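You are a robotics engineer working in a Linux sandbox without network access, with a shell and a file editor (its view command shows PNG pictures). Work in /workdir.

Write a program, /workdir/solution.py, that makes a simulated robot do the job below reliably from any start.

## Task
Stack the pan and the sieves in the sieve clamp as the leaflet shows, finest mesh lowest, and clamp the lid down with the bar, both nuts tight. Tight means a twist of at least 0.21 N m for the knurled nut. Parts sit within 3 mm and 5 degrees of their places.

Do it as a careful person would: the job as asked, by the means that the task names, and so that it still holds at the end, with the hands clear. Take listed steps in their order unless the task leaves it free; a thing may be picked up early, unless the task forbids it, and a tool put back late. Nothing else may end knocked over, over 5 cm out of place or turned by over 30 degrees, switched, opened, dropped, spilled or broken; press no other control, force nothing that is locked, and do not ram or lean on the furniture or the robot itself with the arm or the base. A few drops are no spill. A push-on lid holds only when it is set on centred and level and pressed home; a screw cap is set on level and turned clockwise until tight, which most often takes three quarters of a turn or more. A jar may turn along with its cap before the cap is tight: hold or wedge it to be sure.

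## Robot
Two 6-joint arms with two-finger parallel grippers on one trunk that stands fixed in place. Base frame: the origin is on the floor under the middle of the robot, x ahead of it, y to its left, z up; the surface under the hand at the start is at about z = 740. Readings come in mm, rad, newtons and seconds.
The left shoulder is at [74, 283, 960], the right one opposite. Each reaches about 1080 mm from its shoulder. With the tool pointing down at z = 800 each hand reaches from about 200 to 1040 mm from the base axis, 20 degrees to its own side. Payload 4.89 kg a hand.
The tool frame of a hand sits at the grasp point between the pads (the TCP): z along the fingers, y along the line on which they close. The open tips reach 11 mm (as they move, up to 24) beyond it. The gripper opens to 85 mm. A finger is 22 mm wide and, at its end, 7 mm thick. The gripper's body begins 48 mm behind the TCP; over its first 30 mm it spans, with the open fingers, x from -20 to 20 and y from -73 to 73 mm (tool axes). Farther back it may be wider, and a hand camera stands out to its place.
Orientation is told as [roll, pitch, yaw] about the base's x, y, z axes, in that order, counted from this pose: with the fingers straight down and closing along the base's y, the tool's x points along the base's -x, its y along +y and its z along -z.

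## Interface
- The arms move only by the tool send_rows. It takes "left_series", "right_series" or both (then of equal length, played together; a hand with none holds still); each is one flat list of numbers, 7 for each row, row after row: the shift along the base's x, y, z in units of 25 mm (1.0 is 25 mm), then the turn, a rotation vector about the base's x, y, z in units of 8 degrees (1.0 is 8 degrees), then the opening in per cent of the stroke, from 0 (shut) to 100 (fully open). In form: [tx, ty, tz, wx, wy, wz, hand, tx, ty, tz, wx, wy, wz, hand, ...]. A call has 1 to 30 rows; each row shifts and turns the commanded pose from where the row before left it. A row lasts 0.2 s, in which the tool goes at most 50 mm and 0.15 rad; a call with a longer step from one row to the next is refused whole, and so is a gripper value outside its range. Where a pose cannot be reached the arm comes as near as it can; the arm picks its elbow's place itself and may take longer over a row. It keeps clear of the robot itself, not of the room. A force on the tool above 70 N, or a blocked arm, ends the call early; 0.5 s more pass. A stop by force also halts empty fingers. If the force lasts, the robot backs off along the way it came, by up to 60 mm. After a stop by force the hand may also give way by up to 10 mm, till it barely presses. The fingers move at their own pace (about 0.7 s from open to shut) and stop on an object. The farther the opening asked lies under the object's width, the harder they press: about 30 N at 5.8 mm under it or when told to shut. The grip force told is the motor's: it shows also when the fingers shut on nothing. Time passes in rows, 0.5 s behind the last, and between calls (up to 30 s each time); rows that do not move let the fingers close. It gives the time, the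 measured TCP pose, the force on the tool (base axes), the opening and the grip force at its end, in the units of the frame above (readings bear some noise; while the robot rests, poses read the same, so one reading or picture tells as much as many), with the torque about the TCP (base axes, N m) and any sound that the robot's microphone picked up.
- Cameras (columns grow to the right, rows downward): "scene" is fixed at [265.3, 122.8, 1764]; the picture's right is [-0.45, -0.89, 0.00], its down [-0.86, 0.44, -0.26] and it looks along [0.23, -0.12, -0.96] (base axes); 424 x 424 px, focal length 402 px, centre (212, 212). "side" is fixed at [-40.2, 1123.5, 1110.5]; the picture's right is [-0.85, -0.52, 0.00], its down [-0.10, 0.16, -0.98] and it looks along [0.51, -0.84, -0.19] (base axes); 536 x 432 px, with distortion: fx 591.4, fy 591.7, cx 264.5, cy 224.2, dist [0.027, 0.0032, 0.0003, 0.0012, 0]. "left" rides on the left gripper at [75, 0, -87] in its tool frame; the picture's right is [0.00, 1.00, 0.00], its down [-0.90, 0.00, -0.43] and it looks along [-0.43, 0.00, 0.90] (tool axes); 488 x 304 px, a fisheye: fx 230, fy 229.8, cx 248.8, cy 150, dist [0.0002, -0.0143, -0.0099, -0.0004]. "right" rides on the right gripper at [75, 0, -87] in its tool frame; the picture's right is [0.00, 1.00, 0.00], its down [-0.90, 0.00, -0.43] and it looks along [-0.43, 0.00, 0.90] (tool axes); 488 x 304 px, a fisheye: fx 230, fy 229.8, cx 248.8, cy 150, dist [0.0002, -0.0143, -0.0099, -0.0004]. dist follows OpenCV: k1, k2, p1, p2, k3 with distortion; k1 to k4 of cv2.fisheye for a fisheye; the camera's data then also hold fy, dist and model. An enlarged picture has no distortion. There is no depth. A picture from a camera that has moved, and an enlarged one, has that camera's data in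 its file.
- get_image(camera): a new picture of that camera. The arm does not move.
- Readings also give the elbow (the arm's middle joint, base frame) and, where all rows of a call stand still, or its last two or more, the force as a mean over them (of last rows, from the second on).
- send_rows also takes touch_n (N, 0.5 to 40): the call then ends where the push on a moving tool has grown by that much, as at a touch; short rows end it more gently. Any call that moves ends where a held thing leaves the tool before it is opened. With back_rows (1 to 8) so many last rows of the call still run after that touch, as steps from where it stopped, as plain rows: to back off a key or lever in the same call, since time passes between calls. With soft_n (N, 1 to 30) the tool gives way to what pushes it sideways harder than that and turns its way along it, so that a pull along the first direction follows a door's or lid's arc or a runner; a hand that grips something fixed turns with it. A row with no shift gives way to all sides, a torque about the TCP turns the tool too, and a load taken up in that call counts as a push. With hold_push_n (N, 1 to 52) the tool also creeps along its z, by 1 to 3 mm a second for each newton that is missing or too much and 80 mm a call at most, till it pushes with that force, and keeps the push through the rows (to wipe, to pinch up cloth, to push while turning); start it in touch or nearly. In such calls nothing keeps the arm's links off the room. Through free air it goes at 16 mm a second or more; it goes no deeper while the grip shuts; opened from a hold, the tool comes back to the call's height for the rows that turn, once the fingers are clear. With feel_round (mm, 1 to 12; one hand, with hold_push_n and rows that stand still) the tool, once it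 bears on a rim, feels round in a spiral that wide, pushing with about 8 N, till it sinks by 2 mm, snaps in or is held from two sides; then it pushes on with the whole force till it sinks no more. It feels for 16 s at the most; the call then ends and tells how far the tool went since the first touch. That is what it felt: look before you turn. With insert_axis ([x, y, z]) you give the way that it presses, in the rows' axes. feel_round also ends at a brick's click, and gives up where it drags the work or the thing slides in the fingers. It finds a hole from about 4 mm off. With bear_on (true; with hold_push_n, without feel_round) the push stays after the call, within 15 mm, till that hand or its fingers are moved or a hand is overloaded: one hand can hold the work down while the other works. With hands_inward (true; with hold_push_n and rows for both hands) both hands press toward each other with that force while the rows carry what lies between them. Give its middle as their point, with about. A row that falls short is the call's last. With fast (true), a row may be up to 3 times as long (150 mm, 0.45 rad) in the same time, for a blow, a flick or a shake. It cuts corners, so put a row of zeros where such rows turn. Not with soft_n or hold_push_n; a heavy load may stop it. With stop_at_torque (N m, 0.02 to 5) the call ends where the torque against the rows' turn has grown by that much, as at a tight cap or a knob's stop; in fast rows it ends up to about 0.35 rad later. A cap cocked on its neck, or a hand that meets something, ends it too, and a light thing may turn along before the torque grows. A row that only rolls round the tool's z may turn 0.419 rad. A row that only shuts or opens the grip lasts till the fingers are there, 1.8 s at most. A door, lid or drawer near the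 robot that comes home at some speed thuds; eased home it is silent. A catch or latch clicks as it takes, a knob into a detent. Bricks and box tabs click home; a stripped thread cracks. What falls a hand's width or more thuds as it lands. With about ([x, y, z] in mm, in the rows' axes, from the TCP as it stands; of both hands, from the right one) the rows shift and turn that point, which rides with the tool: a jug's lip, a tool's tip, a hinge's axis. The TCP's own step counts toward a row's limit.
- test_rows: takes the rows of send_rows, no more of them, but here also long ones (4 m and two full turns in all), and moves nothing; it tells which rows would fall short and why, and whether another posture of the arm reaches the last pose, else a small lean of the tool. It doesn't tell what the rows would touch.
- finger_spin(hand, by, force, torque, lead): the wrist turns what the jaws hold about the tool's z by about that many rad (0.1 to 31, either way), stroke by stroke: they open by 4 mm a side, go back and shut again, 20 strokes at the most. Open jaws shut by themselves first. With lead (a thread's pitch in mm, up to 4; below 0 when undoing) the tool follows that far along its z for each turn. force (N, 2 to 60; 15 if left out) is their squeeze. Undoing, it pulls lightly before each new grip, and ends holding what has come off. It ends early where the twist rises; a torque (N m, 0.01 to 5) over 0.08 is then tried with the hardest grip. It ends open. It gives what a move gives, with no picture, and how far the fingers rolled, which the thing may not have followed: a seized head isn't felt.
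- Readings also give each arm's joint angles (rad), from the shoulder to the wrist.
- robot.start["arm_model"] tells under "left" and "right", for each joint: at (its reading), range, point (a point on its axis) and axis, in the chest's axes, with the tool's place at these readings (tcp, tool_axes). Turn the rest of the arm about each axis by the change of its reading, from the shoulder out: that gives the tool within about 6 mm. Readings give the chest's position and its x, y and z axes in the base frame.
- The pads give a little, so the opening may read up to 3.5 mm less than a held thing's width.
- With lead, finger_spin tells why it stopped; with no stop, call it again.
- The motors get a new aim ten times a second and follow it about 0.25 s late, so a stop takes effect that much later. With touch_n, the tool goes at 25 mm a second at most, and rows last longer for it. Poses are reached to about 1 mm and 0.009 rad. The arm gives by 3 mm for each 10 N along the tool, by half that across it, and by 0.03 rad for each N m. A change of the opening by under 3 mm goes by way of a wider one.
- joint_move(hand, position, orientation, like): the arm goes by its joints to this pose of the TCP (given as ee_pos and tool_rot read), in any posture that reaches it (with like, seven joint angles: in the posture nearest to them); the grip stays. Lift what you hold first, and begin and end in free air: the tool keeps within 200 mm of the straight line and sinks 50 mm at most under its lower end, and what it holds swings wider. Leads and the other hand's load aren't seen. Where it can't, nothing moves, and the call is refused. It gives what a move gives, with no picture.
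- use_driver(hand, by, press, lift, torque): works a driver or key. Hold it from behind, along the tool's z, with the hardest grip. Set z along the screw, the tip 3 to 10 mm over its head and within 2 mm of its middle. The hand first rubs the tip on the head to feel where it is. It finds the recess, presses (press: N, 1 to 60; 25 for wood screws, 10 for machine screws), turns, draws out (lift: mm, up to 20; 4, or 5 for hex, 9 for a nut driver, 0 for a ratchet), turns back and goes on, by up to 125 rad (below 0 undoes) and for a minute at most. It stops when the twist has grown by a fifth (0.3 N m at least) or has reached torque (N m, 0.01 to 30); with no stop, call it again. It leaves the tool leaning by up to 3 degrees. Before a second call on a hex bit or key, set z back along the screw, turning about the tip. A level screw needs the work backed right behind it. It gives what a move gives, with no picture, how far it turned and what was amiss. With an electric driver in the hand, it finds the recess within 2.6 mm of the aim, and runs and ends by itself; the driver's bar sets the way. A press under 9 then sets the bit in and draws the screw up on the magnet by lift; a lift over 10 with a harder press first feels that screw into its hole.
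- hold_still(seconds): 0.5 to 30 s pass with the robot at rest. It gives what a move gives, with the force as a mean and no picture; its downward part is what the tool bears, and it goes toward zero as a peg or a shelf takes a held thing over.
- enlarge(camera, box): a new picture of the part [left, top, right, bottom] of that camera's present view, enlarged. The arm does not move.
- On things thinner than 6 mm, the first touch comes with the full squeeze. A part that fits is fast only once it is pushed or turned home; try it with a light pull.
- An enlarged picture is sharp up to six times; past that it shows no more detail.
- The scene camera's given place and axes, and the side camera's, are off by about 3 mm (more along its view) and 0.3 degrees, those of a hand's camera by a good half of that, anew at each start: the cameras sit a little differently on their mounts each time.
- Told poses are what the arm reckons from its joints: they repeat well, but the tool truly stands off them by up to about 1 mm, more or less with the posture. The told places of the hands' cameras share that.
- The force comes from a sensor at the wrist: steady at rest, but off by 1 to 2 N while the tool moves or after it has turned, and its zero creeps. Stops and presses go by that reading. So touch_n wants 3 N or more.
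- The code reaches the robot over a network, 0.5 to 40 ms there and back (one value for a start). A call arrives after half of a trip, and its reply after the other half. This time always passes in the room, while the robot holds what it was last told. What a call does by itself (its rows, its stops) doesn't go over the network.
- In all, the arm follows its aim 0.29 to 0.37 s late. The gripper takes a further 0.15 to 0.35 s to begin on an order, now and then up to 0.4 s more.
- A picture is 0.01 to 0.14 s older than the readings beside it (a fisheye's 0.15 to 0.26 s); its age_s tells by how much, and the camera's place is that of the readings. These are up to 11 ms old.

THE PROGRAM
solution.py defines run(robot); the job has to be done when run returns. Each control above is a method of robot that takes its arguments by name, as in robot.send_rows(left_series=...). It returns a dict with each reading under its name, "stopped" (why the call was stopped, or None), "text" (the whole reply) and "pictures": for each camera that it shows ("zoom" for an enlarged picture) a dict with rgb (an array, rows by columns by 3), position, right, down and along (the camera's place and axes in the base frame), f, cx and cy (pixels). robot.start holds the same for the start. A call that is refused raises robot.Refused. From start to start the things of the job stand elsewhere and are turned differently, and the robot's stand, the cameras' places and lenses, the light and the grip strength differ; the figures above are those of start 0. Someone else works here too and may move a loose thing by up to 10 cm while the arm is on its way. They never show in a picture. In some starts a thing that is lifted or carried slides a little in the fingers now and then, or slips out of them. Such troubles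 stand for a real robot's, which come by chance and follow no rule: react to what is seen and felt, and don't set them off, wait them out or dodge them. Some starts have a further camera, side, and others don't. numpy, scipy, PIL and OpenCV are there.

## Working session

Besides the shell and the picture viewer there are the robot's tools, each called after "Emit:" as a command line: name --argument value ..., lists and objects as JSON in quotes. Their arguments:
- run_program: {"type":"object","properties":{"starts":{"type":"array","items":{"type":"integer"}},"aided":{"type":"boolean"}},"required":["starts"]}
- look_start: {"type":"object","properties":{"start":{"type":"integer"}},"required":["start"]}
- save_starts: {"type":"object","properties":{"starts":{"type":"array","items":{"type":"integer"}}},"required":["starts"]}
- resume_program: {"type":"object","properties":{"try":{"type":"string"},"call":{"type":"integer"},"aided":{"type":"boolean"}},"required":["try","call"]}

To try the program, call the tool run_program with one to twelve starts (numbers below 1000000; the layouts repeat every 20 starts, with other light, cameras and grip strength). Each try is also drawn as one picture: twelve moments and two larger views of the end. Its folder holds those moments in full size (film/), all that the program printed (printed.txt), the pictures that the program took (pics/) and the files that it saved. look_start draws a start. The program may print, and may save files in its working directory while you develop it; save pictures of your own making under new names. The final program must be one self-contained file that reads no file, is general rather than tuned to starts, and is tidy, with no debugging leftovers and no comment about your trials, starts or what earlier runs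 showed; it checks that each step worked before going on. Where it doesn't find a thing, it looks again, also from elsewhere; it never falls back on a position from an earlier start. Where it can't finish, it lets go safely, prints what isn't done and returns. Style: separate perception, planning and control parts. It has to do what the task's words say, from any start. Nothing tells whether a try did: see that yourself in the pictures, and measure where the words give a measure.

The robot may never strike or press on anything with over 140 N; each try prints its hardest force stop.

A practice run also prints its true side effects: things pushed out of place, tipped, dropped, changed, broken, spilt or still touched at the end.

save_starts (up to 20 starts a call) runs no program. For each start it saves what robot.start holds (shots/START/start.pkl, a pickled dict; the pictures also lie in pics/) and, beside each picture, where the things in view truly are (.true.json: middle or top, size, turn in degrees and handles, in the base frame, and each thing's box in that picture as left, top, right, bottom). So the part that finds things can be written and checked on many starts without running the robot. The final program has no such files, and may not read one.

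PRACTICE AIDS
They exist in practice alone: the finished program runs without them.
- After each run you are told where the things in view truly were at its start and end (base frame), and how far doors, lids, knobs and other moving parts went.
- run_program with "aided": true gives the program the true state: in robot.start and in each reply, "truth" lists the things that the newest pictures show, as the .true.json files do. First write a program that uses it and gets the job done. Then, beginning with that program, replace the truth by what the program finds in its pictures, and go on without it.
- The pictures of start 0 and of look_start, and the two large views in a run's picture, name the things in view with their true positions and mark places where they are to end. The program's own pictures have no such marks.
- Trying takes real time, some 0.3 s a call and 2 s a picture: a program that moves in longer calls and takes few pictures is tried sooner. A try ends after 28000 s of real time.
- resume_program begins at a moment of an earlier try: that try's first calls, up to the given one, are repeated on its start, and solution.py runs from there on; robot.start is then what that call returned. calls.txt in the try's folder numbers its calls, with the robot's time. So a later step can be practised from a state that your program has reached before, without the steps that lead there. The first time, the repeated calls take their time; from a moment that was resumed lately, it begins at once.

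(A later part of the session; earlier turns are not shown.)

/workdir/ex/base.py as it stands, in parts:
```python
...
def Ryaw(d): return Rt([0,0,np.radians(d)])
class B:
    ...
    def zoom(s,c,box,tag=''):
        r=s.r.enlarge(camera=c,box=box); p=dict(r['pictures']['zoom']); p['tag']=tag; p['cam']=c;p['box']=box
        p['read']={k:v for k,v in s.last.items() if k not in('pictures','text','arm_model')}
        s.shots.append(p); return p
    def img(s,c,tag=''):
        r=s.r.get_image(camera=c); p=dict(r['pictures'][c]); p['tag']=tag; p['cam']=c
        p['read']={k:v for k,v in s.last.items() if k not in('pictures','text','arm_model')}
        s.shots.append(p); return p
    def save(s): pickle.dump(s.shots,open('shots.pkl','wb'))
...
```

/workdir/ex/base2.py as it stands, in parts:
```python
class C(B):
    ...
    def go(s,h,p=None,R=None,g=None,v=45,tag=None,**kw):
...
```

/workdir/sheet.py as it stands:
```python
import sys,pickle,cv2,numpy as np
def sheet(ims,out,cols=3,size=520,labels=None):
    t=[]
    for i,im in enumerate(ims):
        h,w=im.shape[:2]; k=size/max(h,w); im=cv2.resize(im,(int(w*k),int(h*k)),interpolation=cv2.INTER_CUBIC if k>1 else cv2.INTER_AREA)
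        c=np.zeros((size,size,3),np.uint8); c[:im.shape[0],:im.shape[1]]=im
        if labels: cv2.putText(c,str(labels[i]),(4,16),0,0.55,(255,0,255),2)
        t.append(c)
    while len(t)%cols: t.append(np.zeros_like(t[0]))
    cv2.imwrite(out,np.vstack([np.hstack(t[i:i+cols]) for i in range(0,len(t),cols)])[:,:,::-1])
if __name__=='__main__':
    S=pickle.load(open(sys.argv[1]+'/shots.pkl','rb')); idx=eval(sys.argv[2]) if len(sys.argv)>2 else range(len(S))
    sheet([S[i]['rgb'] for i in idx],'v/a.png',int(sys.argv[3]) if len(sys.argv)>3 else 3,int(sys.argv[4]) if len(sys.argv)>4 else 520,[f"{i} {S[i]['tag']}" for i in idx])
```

Emit:
resume_program --try "runs/008_start6" --call 153 --aided true

```text
start 6: the program ran to its end; ended at 599 s after 68 calls; force stops 0; side effects: none; picture: runs/010_start6/film.png
truly, at the start (base frame, mm): sieve clamp middle [690.0, 62.0, 843.0], turned -90.0 degrees; sieve pan middle [695.0, -174.0, 758.0], turned -90.0 degrees; purple sieve middle [823.0, 65.0, 754.0], turned -92.0 degrees; blue sieve middle [587.0, 376.0, 758.0], turned -90.0 degrees; green sieve middle [696.0, -274.0, 758.0], turned 94.0 degrees; yellow sieve middle [696.0, 265.0, 758.0], turned -90.0 degrees; orange sieve middle [803.0, 378.0, 758.0], turned -90.0 degrees; red sieve middle [378.0, 194.0, 754.0], turned 102.0 degrees; sieve lid middle [695.0, 377.0, 761.0], turned -90.0 degrees; clamp bar middle [540.0, 39.0, 746.0], turned -134.0 degrees; knurled nut middle [811.0, -363.0, 750.0], turned -157.0 degrees; knurled nut middle [871.0, -284.0, 751.0], turned 61.0 degrees; sieve clamp tray middle [695.0, -230.0, 746.0], turned -90.0 degrees; sieve tray middle [696.0, 321.0, 745.0], turned -90.0 degrees; sieve stack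 leaflet middle [975.0, 45.0, 873.0], turned -90.0 degrees
truly, at the end (base frame, mm): sieve clamp middle [690.0, 61.0, 843.0], turned -90.0 degrees; sieve pan middle [691.0, 61.0, 772.0], turned -90.0 degrees; purple sieve middle [690.0, 61.0, 794.0], turned -2.0 degrees; blue sieve middle [690.0, 62.0, 816.0], turned -89.0 degrees; green sieve middle [690.0, 61.0, 838.0], turned 94.0 degrees; yellow sieve middle [691.0, 62.0, 860.0], turned -79.0 degrees; orange sieve middle [690.0, 62.0, 882.0], turned -89.0 degrees; red sieve middle [690.0, 62.0, 904.0], turned 102.0 degrees; sieve lid middle [690.0, 62.0, 931.0], turned -85.0 degrees; clamp bar middle [691.0, 61.0, 932.0], turned -90.0 degrees; knurled nut middle [690.0, -1.0, 939.0], turned -159.0 degrees; knurled nut middle [690.0, 121.0, 957.0], turned -47.0 degrees; sieve clamp tray middle [695.0, -230.0, 746.0], turned -90.0 degrees; sieve tray middle [696.0, 321.0, 745.0], turned -90.0 degrees
71] F [0.1, 0.4, -0.5] T [-0.01, 0.0, -0.01] w 29.6 25.8 t 248.6 stopped in row 6 (right hand): the force on t []
[450.0, -195.0, 748.0]
grip r [450.2, -195.8, 770.7] [0.0, 0.005, 0.0] F [0.0, 0.2, 0.3] T [-0.02, -0.02, 0.0] w 29.6 26.2 t 258.6  []
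hover r [690.0, -1.2, 985.2] [-0.002, 0.005, 0.0] F [0.0, 0.1, -0.6] T [-0.01, 0.0, -0.01] w 29.6 25.8 t 264.7  []
touch r [690.0, -0.4, 971.0] [0.0, 0.005, 0.0] F [0.1, 0.0, 0.4] T [0.03, -0.01, 0.0] w 29.6 25.9 t 268.4 stopped in row 16 (right hand): the force on  []
push r [690.0, -0.5, 971.0] [0.002, 0.004, 0.0] F [1.4, 2.2, 4.1] T [0.06, 0.04, 0.01] w 29.6 26.0 t 270.0  []
spin r [689.9, -0.6, 968.2] [0.0, -0.003, -2.265] F [1.8, 0.3, 0.6] T [-0.03, 0.29, 0.03] w 44.8 0.1 t 337.3  [('fingers rolled', 17.977), ('strokes', 7)]
None
spin r [690.0, -0.8, 965.1] [-0.009, 0.004, -2.274] F [1.9, 0.3, 0.4] T [-0.02, 0.31, 0.04] w 44.4 0.1 t 399.1  [('fingers rolled', 15.708), ('strokes', 6)]
None
spin r [690.3, -0.0, 963.3] [0.002, 0.011, -2.269] F [2.1, 0.4, 0.8] T [-0.03, 0.34, 0.04] w 44.4 0.0 t 462.0  [('fingers rolled', 15.708), ('strokes', 6)]
None
spin r [690.2, -0.3, 962.7] [0.0, -0.007, 0.602] F [-0.6, -0.4, -0.6] T [0.04, -0.08, 0.0] w 44.4 0.0 t 488.0 the twist at the wrist rose to the torque ask [('fingers rolled', 1.169), ('strokes', 2)]
the twist at the wrist rose to the torque asked for
down r [872.8, -284.0, 775.6] [-0.002, 0.0, -0.005] F [-0.4, 0.0, -0.1] T [0.03, -0.06, 0.01] w 42.4 0.0 t 498.8  []
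grip r [872.8, -284.0, 775.6] [-0.002, 0.0, -0.005] F [-0.3, -0.1, 0.1] T [0.02, -0.06, 0.01] w 30.0 25.5 t 500.6  []
set r [450.4, -200.1, 775.5] [-0.002, 0.0, -0.005] F [0.4, 0.3, 0.2] T [0.0, 0.0, 0.0] w 30.0 26.4 t 507.6 stopped in row 5 (right hand): the force on t []
[445.0, -200.0, 748.0]
grip r [445.1, -199.9, 769.7] [-0.002, 0.0, -0.005] F [-0.2, 0.1, 0.1] T [-0.02, 0.0, 0.0] w 30.0 25.5 t 515.7  []
hover r [691.0, 124.2, 984.6] [-0.002, 0.0, -0.005] F [-0.2, -0.3, -0.6] T [0.03, -0.03, 0.0] w 30.0 26.4 t 522.0  []
touch r [691.4, 124.1, 978.3] [-0.002, 0.0, -0.005] F [-0.3, -0.1, 0.4] T [0.03, -0.03, 0.0] w 30.0 25.8 t 524.6 stopped in row 10 (right hand): the force on  []
push r [691.4, 124.1, 978.0] [0.0, -0.002, -0.005] F [-0.7, -0.7, 5.1] T [0.06, -0.04, 0.01] w 30.0 25.9 t 526.2  []
spin r [685.6, 128.7, 995.5] [-0.005, 0.009, 1.042] F [-0.9, -0.1, 0.1] T [0.02, -0.12, -0.01] w 0.0 20.1 t 594.3 the grip shut on nothing [('fingers rolled', 14.661), ('strokes', 6)]
the grip shut on nothing
```

```bash
cd /workdir; python3 sheet.py runs/010_start6 "range(len(S))" 6 290
```

```text
(no output)
```

View /workdir/v/a.png

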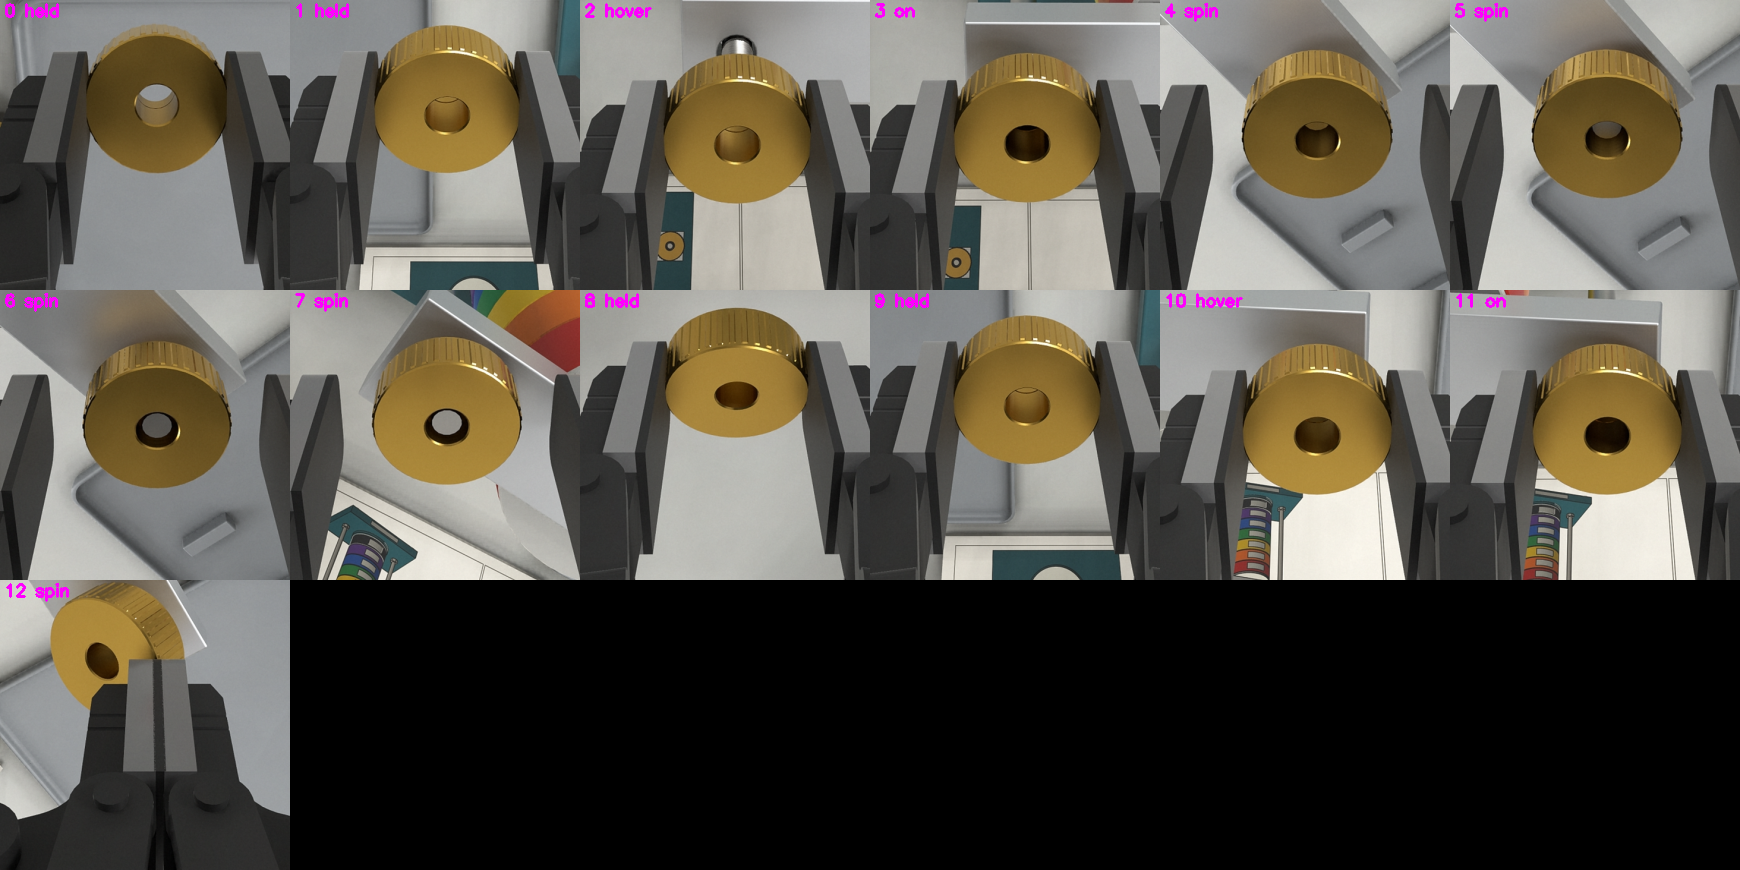

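```bash
cd /workdir
cat ex/base.py ex/base2.py > solution.py; cat >> solution.py <<'E'
def run(robot):
    b=C(robot)
    try:
        T={}
        b.go('right',[300,-286,b.cmd['right'][0][2]]); b.go('right',[250,-286,900],Ryaw(90))
        b.go('left',[300,500,b.cmd['left'][0][2]]); b.go('left',[250,500,900],Ryaw(-90))
        b.go('left');b.go('right',tag='parked')
        p=b.img('scene','scene')
        for box in ([0,0,224,224],[200,0,424,224],[0,200,224,424],[200,200,424,424]): b.zoom('scene',box,'tile')
        for t in robot.get_image(camera='scene')['truth']: T.setdefault(t['name'],t)
        cl=np.array(T['sieve clamp']['centre'][:2]); pickle.dump(T,open('truth.pkl','wb'))
        h='left' if cl[1]>0 else 'right'
        b.zoom(h,[168,140,328,300],'pads');
        for yaw,z,dx in ((45,1010,0),(135,990,-30),(-45,990,30),(-135,1010,0),(0,1060,-80)):
            b.go(h,[*(b.cmd[h][0][:2]),1010]); b.go(h,[cl[0]+dx,cl[1],z],Ryaw(yaw) if abs(yaw)<130 or yaw==135 else Ryaw(-90)); b.go(h,R=Ryaw(yaw)); b.go(h)
            q=b.img(h,'raw') if yaw==0 else dict(position=None)
            b.zoom(h,[148,70,348,270],'clamp')
        b.zoom(h,[168,140,328,300],'pads')
    finally: b.save()
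E
```

```text
(no output)
```

Emit:
run_program --starts '[0,3,4,9,13,17]' --aided true

```text
start 0: the program ran to its end; ended at 45 s after 40 calls; force stops 0; side effects: none; picture: runs/011_start0/film.png
truly, at the start (base frame, mm): sieve clamp middle [544.0, 64.0, 843.0], turned 77.0 degrees; sieve pan middle [646.0, -146.0, 758.0], turned 95.0 degrees; purple sieve middle [763.0, 249.0, 758.0], turned -92.0 degrees; blue sieve middle [530.0, 230.0, 758.0], turned -149.0 degrees; green sieve middle [769.0, -183.0, 758.0], turned -9.0 degrees; yellow sieve middle [655.0, 253.0, 758.0], turned -92.0 degrees; orange sieve middle [535.0, 387.0, 758.0], turned -6.0 degrees; red sieve middle [703.0, 80.0, 754.0], turned 107.0 degrees; sieve lid middle [660.0, 381.0, 761.0], turned 111.0 degrees; clamp bar middle [455.0, -200.0, 753.0], turned -171.0 degrees; knurled nut middle [622.0, -241.0, 752.0], turned -103.0 degrees; knurled nut middle [624.0, -302.0, 752.0], turned -47.0 degrees; sieve tray middle [657.0, 309.0, 745.0], turned -92.0 degrees; sieve clamp tray middle [663.0, -210.0, 746.0], turned -84.0 degrees
truly, at the end (base frame, mm): sieve clamp middle [544.0, 64.0, 843.0], turned 77.0 degrees; sieve pan middle [646.0, -146.0, 758.0], turned 95.0 degrees; purple sieve middle [763.0, 249.0, 758.0], turned -92.0 degrees; blue sieve middle [530.0, 230.0, 758.0], turned -149.0 degrees; green sieve middle [769.0, -183.0, 758.0], turned -9.0 degrees; yellow sieve middle [655.0, 253.0, 758.0], turned -92.0 degrees; orange sieve middle [535.0, 387.0, 758.0], turned -6.0 degrees; red sieve middle [703.0, 80.0, 754.0], turned 107.0 degrees; sieve lid middle [660.0, 381.0, 761.0], turned 111.0 degrees; clamp bar middle [455.0, -200.0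, 753.0], turned -171.0 degrees; knurled nut middle [622.0, -241.0, 752.0], turned -103.0 degrees; knurled nut middle [624.0, -302.0, 752.0], turned -47.0 degrees; sieve tray middle [657.0, 309.0, 745.0], turned -92.0 degrees; sieve clamp tray middle [663.0, -210.0, 746.0], turned -84.0 degrees
parked r [249.3, -286.4, 900.8] [0.002, 0.002, 1.566] F [5.7, -3.2, -0.2] T [0.45, 0.79, -0.03] w 85.2 0.1 t 11.9  []

start 3: the program ran to its end; ended at 47 s after 40 calls; force stops 0; side effects: none; picture: runs/011_start3/film.png
truly, at the start (base frame, mm): sieve clamp middle [704.0, 49.0, 843.0], turned -164.0 degrees; sieve pan middle [697.0, -255.0, 758.0], turned 73.0 degrees; purple sieve middle [438.0, 180.0, 754.0], turned -126.0 degrees; blue sieve middle [587.0, 326.0, 758.0], turned -90.0 degrees; green sieve middle [448.0, -217.0, 754.0], turned -69.0 degrees; yellow sieve middle [655.0, 217.0, 758.0], turned 144.0 degrees; orange sieve middle [803.0, 326.0, 758.0], turned -90.0 degrees; red sieve middle [514.0, 24.0, 754.0], turned 21.0 degrees; sieve lid middle [695.0, 326.0, 761.0], turned -90.0 degrees; clamp bar middle [561.0, -380.0, 755.0], turned -1.0 degrees; knurled nut middle [544.0, -146.0, 750.0], turned -147.0 degrees; knurled nut middle [653.0, -120.0, 748.0], turned 27.0 degrees; sieve tray middle [695.0, 270.0, 745.0], turned -90.0 degrees; sieve clamp tray middle [695.0, -280.0, 746.0], turned -90.0 degrees
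truly, at the end (base frame, mm): sieve clamp middle [704.0, 49.0, 843.0], turned -164.0 degrees; sieve pan middle [697.0, -255.0, 758.0], turned 73.0 degrees; purple sieve middle [438.0, 180.0, 754.0], turned -126.0 degrees; blue sieve middle [587.0, 326.0, 758.0], turned -90.0 degrees; green sieve middle [448.0, -217.0, 754.0], turned -69.0 degrees; yellow sieve middle [655.0, 217.0, 758.0], turned 144.0 degrees; orange sieve middle [803.0, 326.0, 758.0], turned -90.0 degrees; red sieve middle [514.0, 24.0, 754.0], turned 21.0 degrees; sieve lid middle [695.0, 326.0, 761.0], turned -90.0 degrees; clamp bar middle [561.0, -380.0, 755.0], turned -1.0 degrees; knurled nut middle [544.0, -146.0, 750.0], turned -147.0 degrees; knurled nut middle [653.0, -120.0, 748.0], turned 27.0 degrees; sieve tray middle [695.0, 270.0, 745.0], turned -90.0 degrees; sieve stack leaflet middle [975.0, 1.0, 873.0], turned -91.0 degrees
parked r [249.7, -286.5, 899.8] [-0.002, 0.001, 1.569] F [3.6, -1.5, -0.1] T [0.21, 0.5, 0.02] w 85.2 0.0 t 13.5  []

start 4: the program ran to its end; ended at 45 s after 40 calls; force stops 0; side effects: none; picture: runs/011_start4/film.png
truly, at the start (base frame, mm): sieve clamp middle [598.0, 104.0, 843.0], turned 170.0 degrees; sieve pan middle [604.0, -198.0, 758.0], turned -152.0 degrees; purple sieve middle [760.0, 86.0, 754.0], turned -1.0 degrees; blue sieve middle [530.0, 300.0, 758.0], turned 15.0 degrees; green sieve middle [738.0, -149.0, 758.0], turned -85.0 degrees; yellow sieve middle [645.0, 264.0, 758.0], turned -90.0 degrees; orange sieve middle [753.0, 376.0, 758.0], turned -90.0 degrees; red sieve middle [408.0, 66.0, 754.0], turned -83.0 degrees; sieve lid middle [645.0, 376.0, 761.0], turned -90.0 degrees; clamp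 bar middle [817.0, -275.0, 755.0], turned -42.0 degrees; knurled nut middle [561.0, -286.0, 752.0], turned -74.0 degrees; knurled nut middle [635.0, -30.0, 748.0], turned 142.0 degrees; sieve clamp tray middle [635.0, -214.0, 746.0], turned -85.0 degrees; sieve tray middle [645.0, 320.0, 745.0], turned -90.0 degrees
truly, at the end (base frame, mm): sieve clamp middle [598.0, 104.0, 843.0], turned 170.0 degrees; sieve pan middle [604.0, -198.0, 758.0], turned -152.0 degrees; purple sieve middle [760.0, 86.0, 754.0], turned -1.0 degrees; blue sieve middle [530.0, 300.0, 758.0], turned 15.0 degrees; green sieve middle [738.0, -149.0, 758.0], turned -85.0 degrees; yellow sieve middle [645.0, 264.0, 758.0], turned -90.0 degrees; orange sieve middle [753.0, 376.0, 758.0], turned -90.0 degrees; red sieve middle [408.0, 66.0, 754.0], turned -83.0 degrees; sieve lid middle [645.0, 376.0, 761.0], turned -90.0 degrees; clamp bar middle [817.0, -275.0, 755.0], turned -42.0 degrees; knurled nut middle [561.0, -286.0, 752.0], turned -74.0 degrees; knurled nut middle [635.0, -30.0, 748.0], turned 142.0 degrees; sieve tray middle [645.0, 320.0, 745.0], turned -90.0 degrees; sieve clamp tray middle [635.0, -214.0, 746.0], turned -85.0 degrees
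parked r [249.6, -285.7, 900.2] [0.0, -0.002, 1.571] F [0.6, 2.3, 3.4] T [-0.3, 0.07, 0.09] w 85.3 0.0 t 11.9  []

start 9: the program ran to its end; ended at 46 s after 40 calls; force stops 0; side effects: none; picture: runs/011_start9/film.png
truly, at the start (base frame, mm): sieve clamp middle [532.0, 52.0, 843.0], turned 56.0 degrees; sieve pan middle [765.0, -180.0, 758.0], turned 127.0 degrees; purple sieve middle [813.0, 242.0, 758.0], turned 154.0 degrees; blue sieve middle [630.0, 391.0, 758.0], turned 66.0 degrees; green sieve middle [762.0, -300.0, 758.0], turned -36.0 degrees; yellow sieve middle [695.0, 264.0, 758.0], turned -90.0 degrees; orange sieve middle [809.0, 393.0, 758.0], turned -131.0 degrees; red sieve middle [587.0, 264.0, 758.0], turned -90.0 degrees; sieve lid middle [452.0, 347.0, 757.0], turned -80.0 degrees; clamp bar middle [533.0, -292.0, 757.0], turned -24.0 degrees; knurled nut middle [734.0, -396.0, 748.0], turned 106.0 degrees; knurled nut middle [816.0, -44.0, 748.0], turned 46.0 degrees; sieve tray middle [695.0, 320.0, 745.0], turned -90.0 degrees; sieve clamp tray middle [695.0, -230.0, 746.0], turned -90.0 degrees
truly, at the end (base frame, mm): sieve clamp middle [532.0, 52.0, 843.0], turned 56.0 degrees; sieve pan middle [765.0, -180.0, 758.0], turned 127.0 degrees; purple sieve middle [813.0, 242.0, 758.0], turned 154.0 degrees; blue sieve middle [630.0, 391.0, 758.0], turned 66.0 degrees; green sieve middle [762.0, -300.0, 758.0], turned -36.0 degrees; yellow sieve middle [695.0, 264.0, 758.0], turned -90.0 degrees; orange sieve middle [809.0, 393.0, 758.0], turned -131.0 degrees; red sieve middle [587.0, 264.0, 758.0], turned -90.0 degrees; sieve lid middle [452.0, 347.0, 757.0], turned -80.0 degrees; clamp bar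 middle [533.0, -292.0, 757.0], turned -24.0 degrees; knurled nut middle [734.0, -396.0, 748.0], turned 106.0 degrees; knurled nut middle [816.0, -44.0, 748.0], turned 46.0 degrees
parked r [250.0, -285.8, 900.1] [0.003, 0.0, 1.573] F [3.7, -0.1, 0.3] T [0.17, 0.46, -0.03] w 85.2 0.0 t 12.5  []

start 13: the program ran to its end; ended at 46 s after 40 calls; force stops 0; side effects: none; picture: runs/011_start13/film.png
truly, at the start (base frame, mm): sieve clamp middle [558.0, -55.0, 843.0], turned 121.0 degrees; sieve pan middle [760.0, -254.0, 758.0], turned 21.0 degrees; purple sieve middle [767.0, 35.0, 754.0], turned -19.0 degrees; blue sieve middle [585.0, 320.0, 758.0], turned -93.0 degrees; green sieve middle [779.0, -415.0, 758.0], turned -20.0 degrees; yellow sieve middle [613.0, 422.0, 756.0], turned 169.0 degrees; orange sieve middle [458.0, 146.0, 754.0], turned 27.0 degrees; red sieve middle [776.0, -92.0, 754.0], turned -50.0 degrees; sieve lid middle [693.0, 315.0, 761.0], turned -93.0 degrees; clamp bar middle [684.0, -335.0, 750.0], turned 178.0 degrees; knurled nut middle [671.0, -437.0, 752.0], turned 80.0 degrees; knurled nut middle [626.0, -388.0, 752.0], turned 95.0 degrees; sieve clamp tray middle [697.0, -333.0, 746.0], turned -90.0 degrees; sieve tray middle [690.0, 259.0, 745.0], turned -93.0 degrees; sieve stack leaflet middle [978.0, -10.0, 873.0], turned -89.0 degrees
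truly, at the end (base frame, mm): sieve clamp middle [558.0, -55.0, 843.0], turned 121.0 degrees; sieve pan middle [760.0, -254.0, 758.0], turned 21.0 degrees; purple sieve middle [767.0, 35.0, 754.0], turned -19.0 degrees; blue sieve middle [585.0, 320.0, 758.0], turned -93.0 degrees; green sieve middle [779.0, -415.0, 758.0], turned -20.0 degrees; yellow sieve middle [613.0, 422.0, 756.0], turned 169.0 degrees; orange sieve middle [458.0, 146.0, 754.0], turned 27.0 degrees; red sieve middle [776.0, -92.0, 754.0], turned -50.0 degrees; sieve lid middle [693.0, 315.0, 761.0], turned -93.0 degrees; clamp bar middle [684.0, -335.0, 750.0], turned 178.0 degrees; knurled nut middle [671.0, -437.0, 752.0], turned 80.0 degrees; knurled nut middle [626.0, -388.0, 752.0], turned 95.0 degrees
parked r [250.0, -285.8, 899.3] [0.002, 0.0, 1.569] F [0.8, 5.8, 2.7] T [-0.77, 0.18, 0.09] w 85.3 0.0 t 12.9  []

start 17: the program ran to its end; ended at 44 s after 40 calls; force stops 0; side effects: none; picture: runs/011_start17/film.png
truly, at the start (base frame, mm): sieve clamp middle [665.0, -80.0, 843.0], turned 13.0 degrees; sieve pan middle [471.0, -122.0, 754.0], turned -75.0 degrees; purple sieve middle [735.0, 199.0, 758.0], turned -67.0 degrees; blue sieve middle [479.0, 21.0, 754.0], turned -85.0 degrees; green sieve middle [759.0, -411.0, 758.0], turned 29.0 degrees; yellow sieve middle [727.0, 71.0, 756.0], turned 32.0 degrees; orange sieve middle [740.0, 308.0, 758.0], turned -176.0 degrees; red sieve middle [520.0, 174.0, 758.0], turned -90.0 degrees; sieve lid middle [527.0, 279.0, 761.0], turned 135.0 degrees; clamp bar middle [505.0, -357.0, 759.0], turned 28.0 degrees; knurled nut middle [792.0, -245.0, 752.0], turned 85.0 degrees; knurled nut middle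 [367.0, -259.0, 748.0], turned -89.0 degrees; sieve tray middle [628.0, 230.0, 745.0], turned -90.0 degrees; sieve clamp tray middle [642.0, -327.0, 746.0], turned -93.0 degrees
truly, at the end (base frame, mm): sieve clamp middle [665.0, -80.0, 843.0], turned 13.0 degrees; sieve pan middle [471.0, -122.0, 754.0], turned -75.0 degrees; purple sieve middle [735.0, 199.0, 758.0], turned -67.0 degrees; blue sieve middle [479.0, 21.0, 754.0], turned -85.0 degrees; green sieve middle [759.0, -411.0, 758.0], turned 29.0 degrees; yellow sieve middle [727.0, 71.0, 756.0], turned 32.0 degrees; orange sieve middle [740.0, 308.0, 758.0], turned -176.0 degrees; red sieve middle [520.0, 174.0, 758.0], turned -90.0 degrees; sieve lid middle [527.0, 279.0, 761.0], turned 135.0 degrees; clamp bar middle [505.0, -357.0, 759.0], turned 28.0 degrees; knurled nut middle [792.0, -245.0, 752.0], turned 85.0 degrees; knurled nut middle [367.0, -259.0, 748.0], turned -89.0 degrees; sieve clamp tray middle [642.0, -327.0, 746.0], turned -93.0 degrees; sieve stack leaflet middle [925.0, -55.0, 873.0], turned -90.0 degrees; sieve tray middle [628.0, 230.0, 745.0], turned -90.0 degrees
parked r [249.0, -286.3, 900.1] [0.0, -0.002, 1.571] F [1.5, 0.2, 0.6] T [0.02, 0.17, -0.02] w 85.2 0.0 t 12.2  []
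```

```bash
cd /workdir; python3 - <<'E'
import pickle
from sheet import sheet
ims=[];lab=[]
for s in (0,3,4,9,13,17):
    S=pickle.load(open(f'runs/011_start{s}/shots.pkl','rb'))
    if s==0: print([(i,p['tag']) for i,p in enumerate(S)]); print({k:v for k,v in S[5].items() if k not in('rgb','read')})
    ims+=[S[0]['rgb'],S[5]['rgb']]; lab+=[s,s]
sheet(ims,'v/a.png',4,424,lab)
E
```

```text
[(0, 'scene'), (1, 'tile'), (2, 'tile'), (3, 'tile'), (4, 'tile'), (5, 'pads'), (6, 'clamp'), (7, 'clamp'), (8, 'clamp'), (9, 'clamp'), (10, 'raw'), (11, 'clamp'), (12, 'pads')]
{'position': array([249.6, 575.5, 987.5]), 'right': array([1.    , 0.0016, 0.0015]), 'down': array([ 8.000e-04, -9.018e-01,  4.323e-01]), 'along': array([ 0.0021, -0.4323, -0.9018]), 'f': 563.9, 'cx': 246.7, 'cy': 27.4, 'age_s': 0.209, 'tag': 'pads', 'cam': 'left', 'box': [168, 140, 328, 300]}
```

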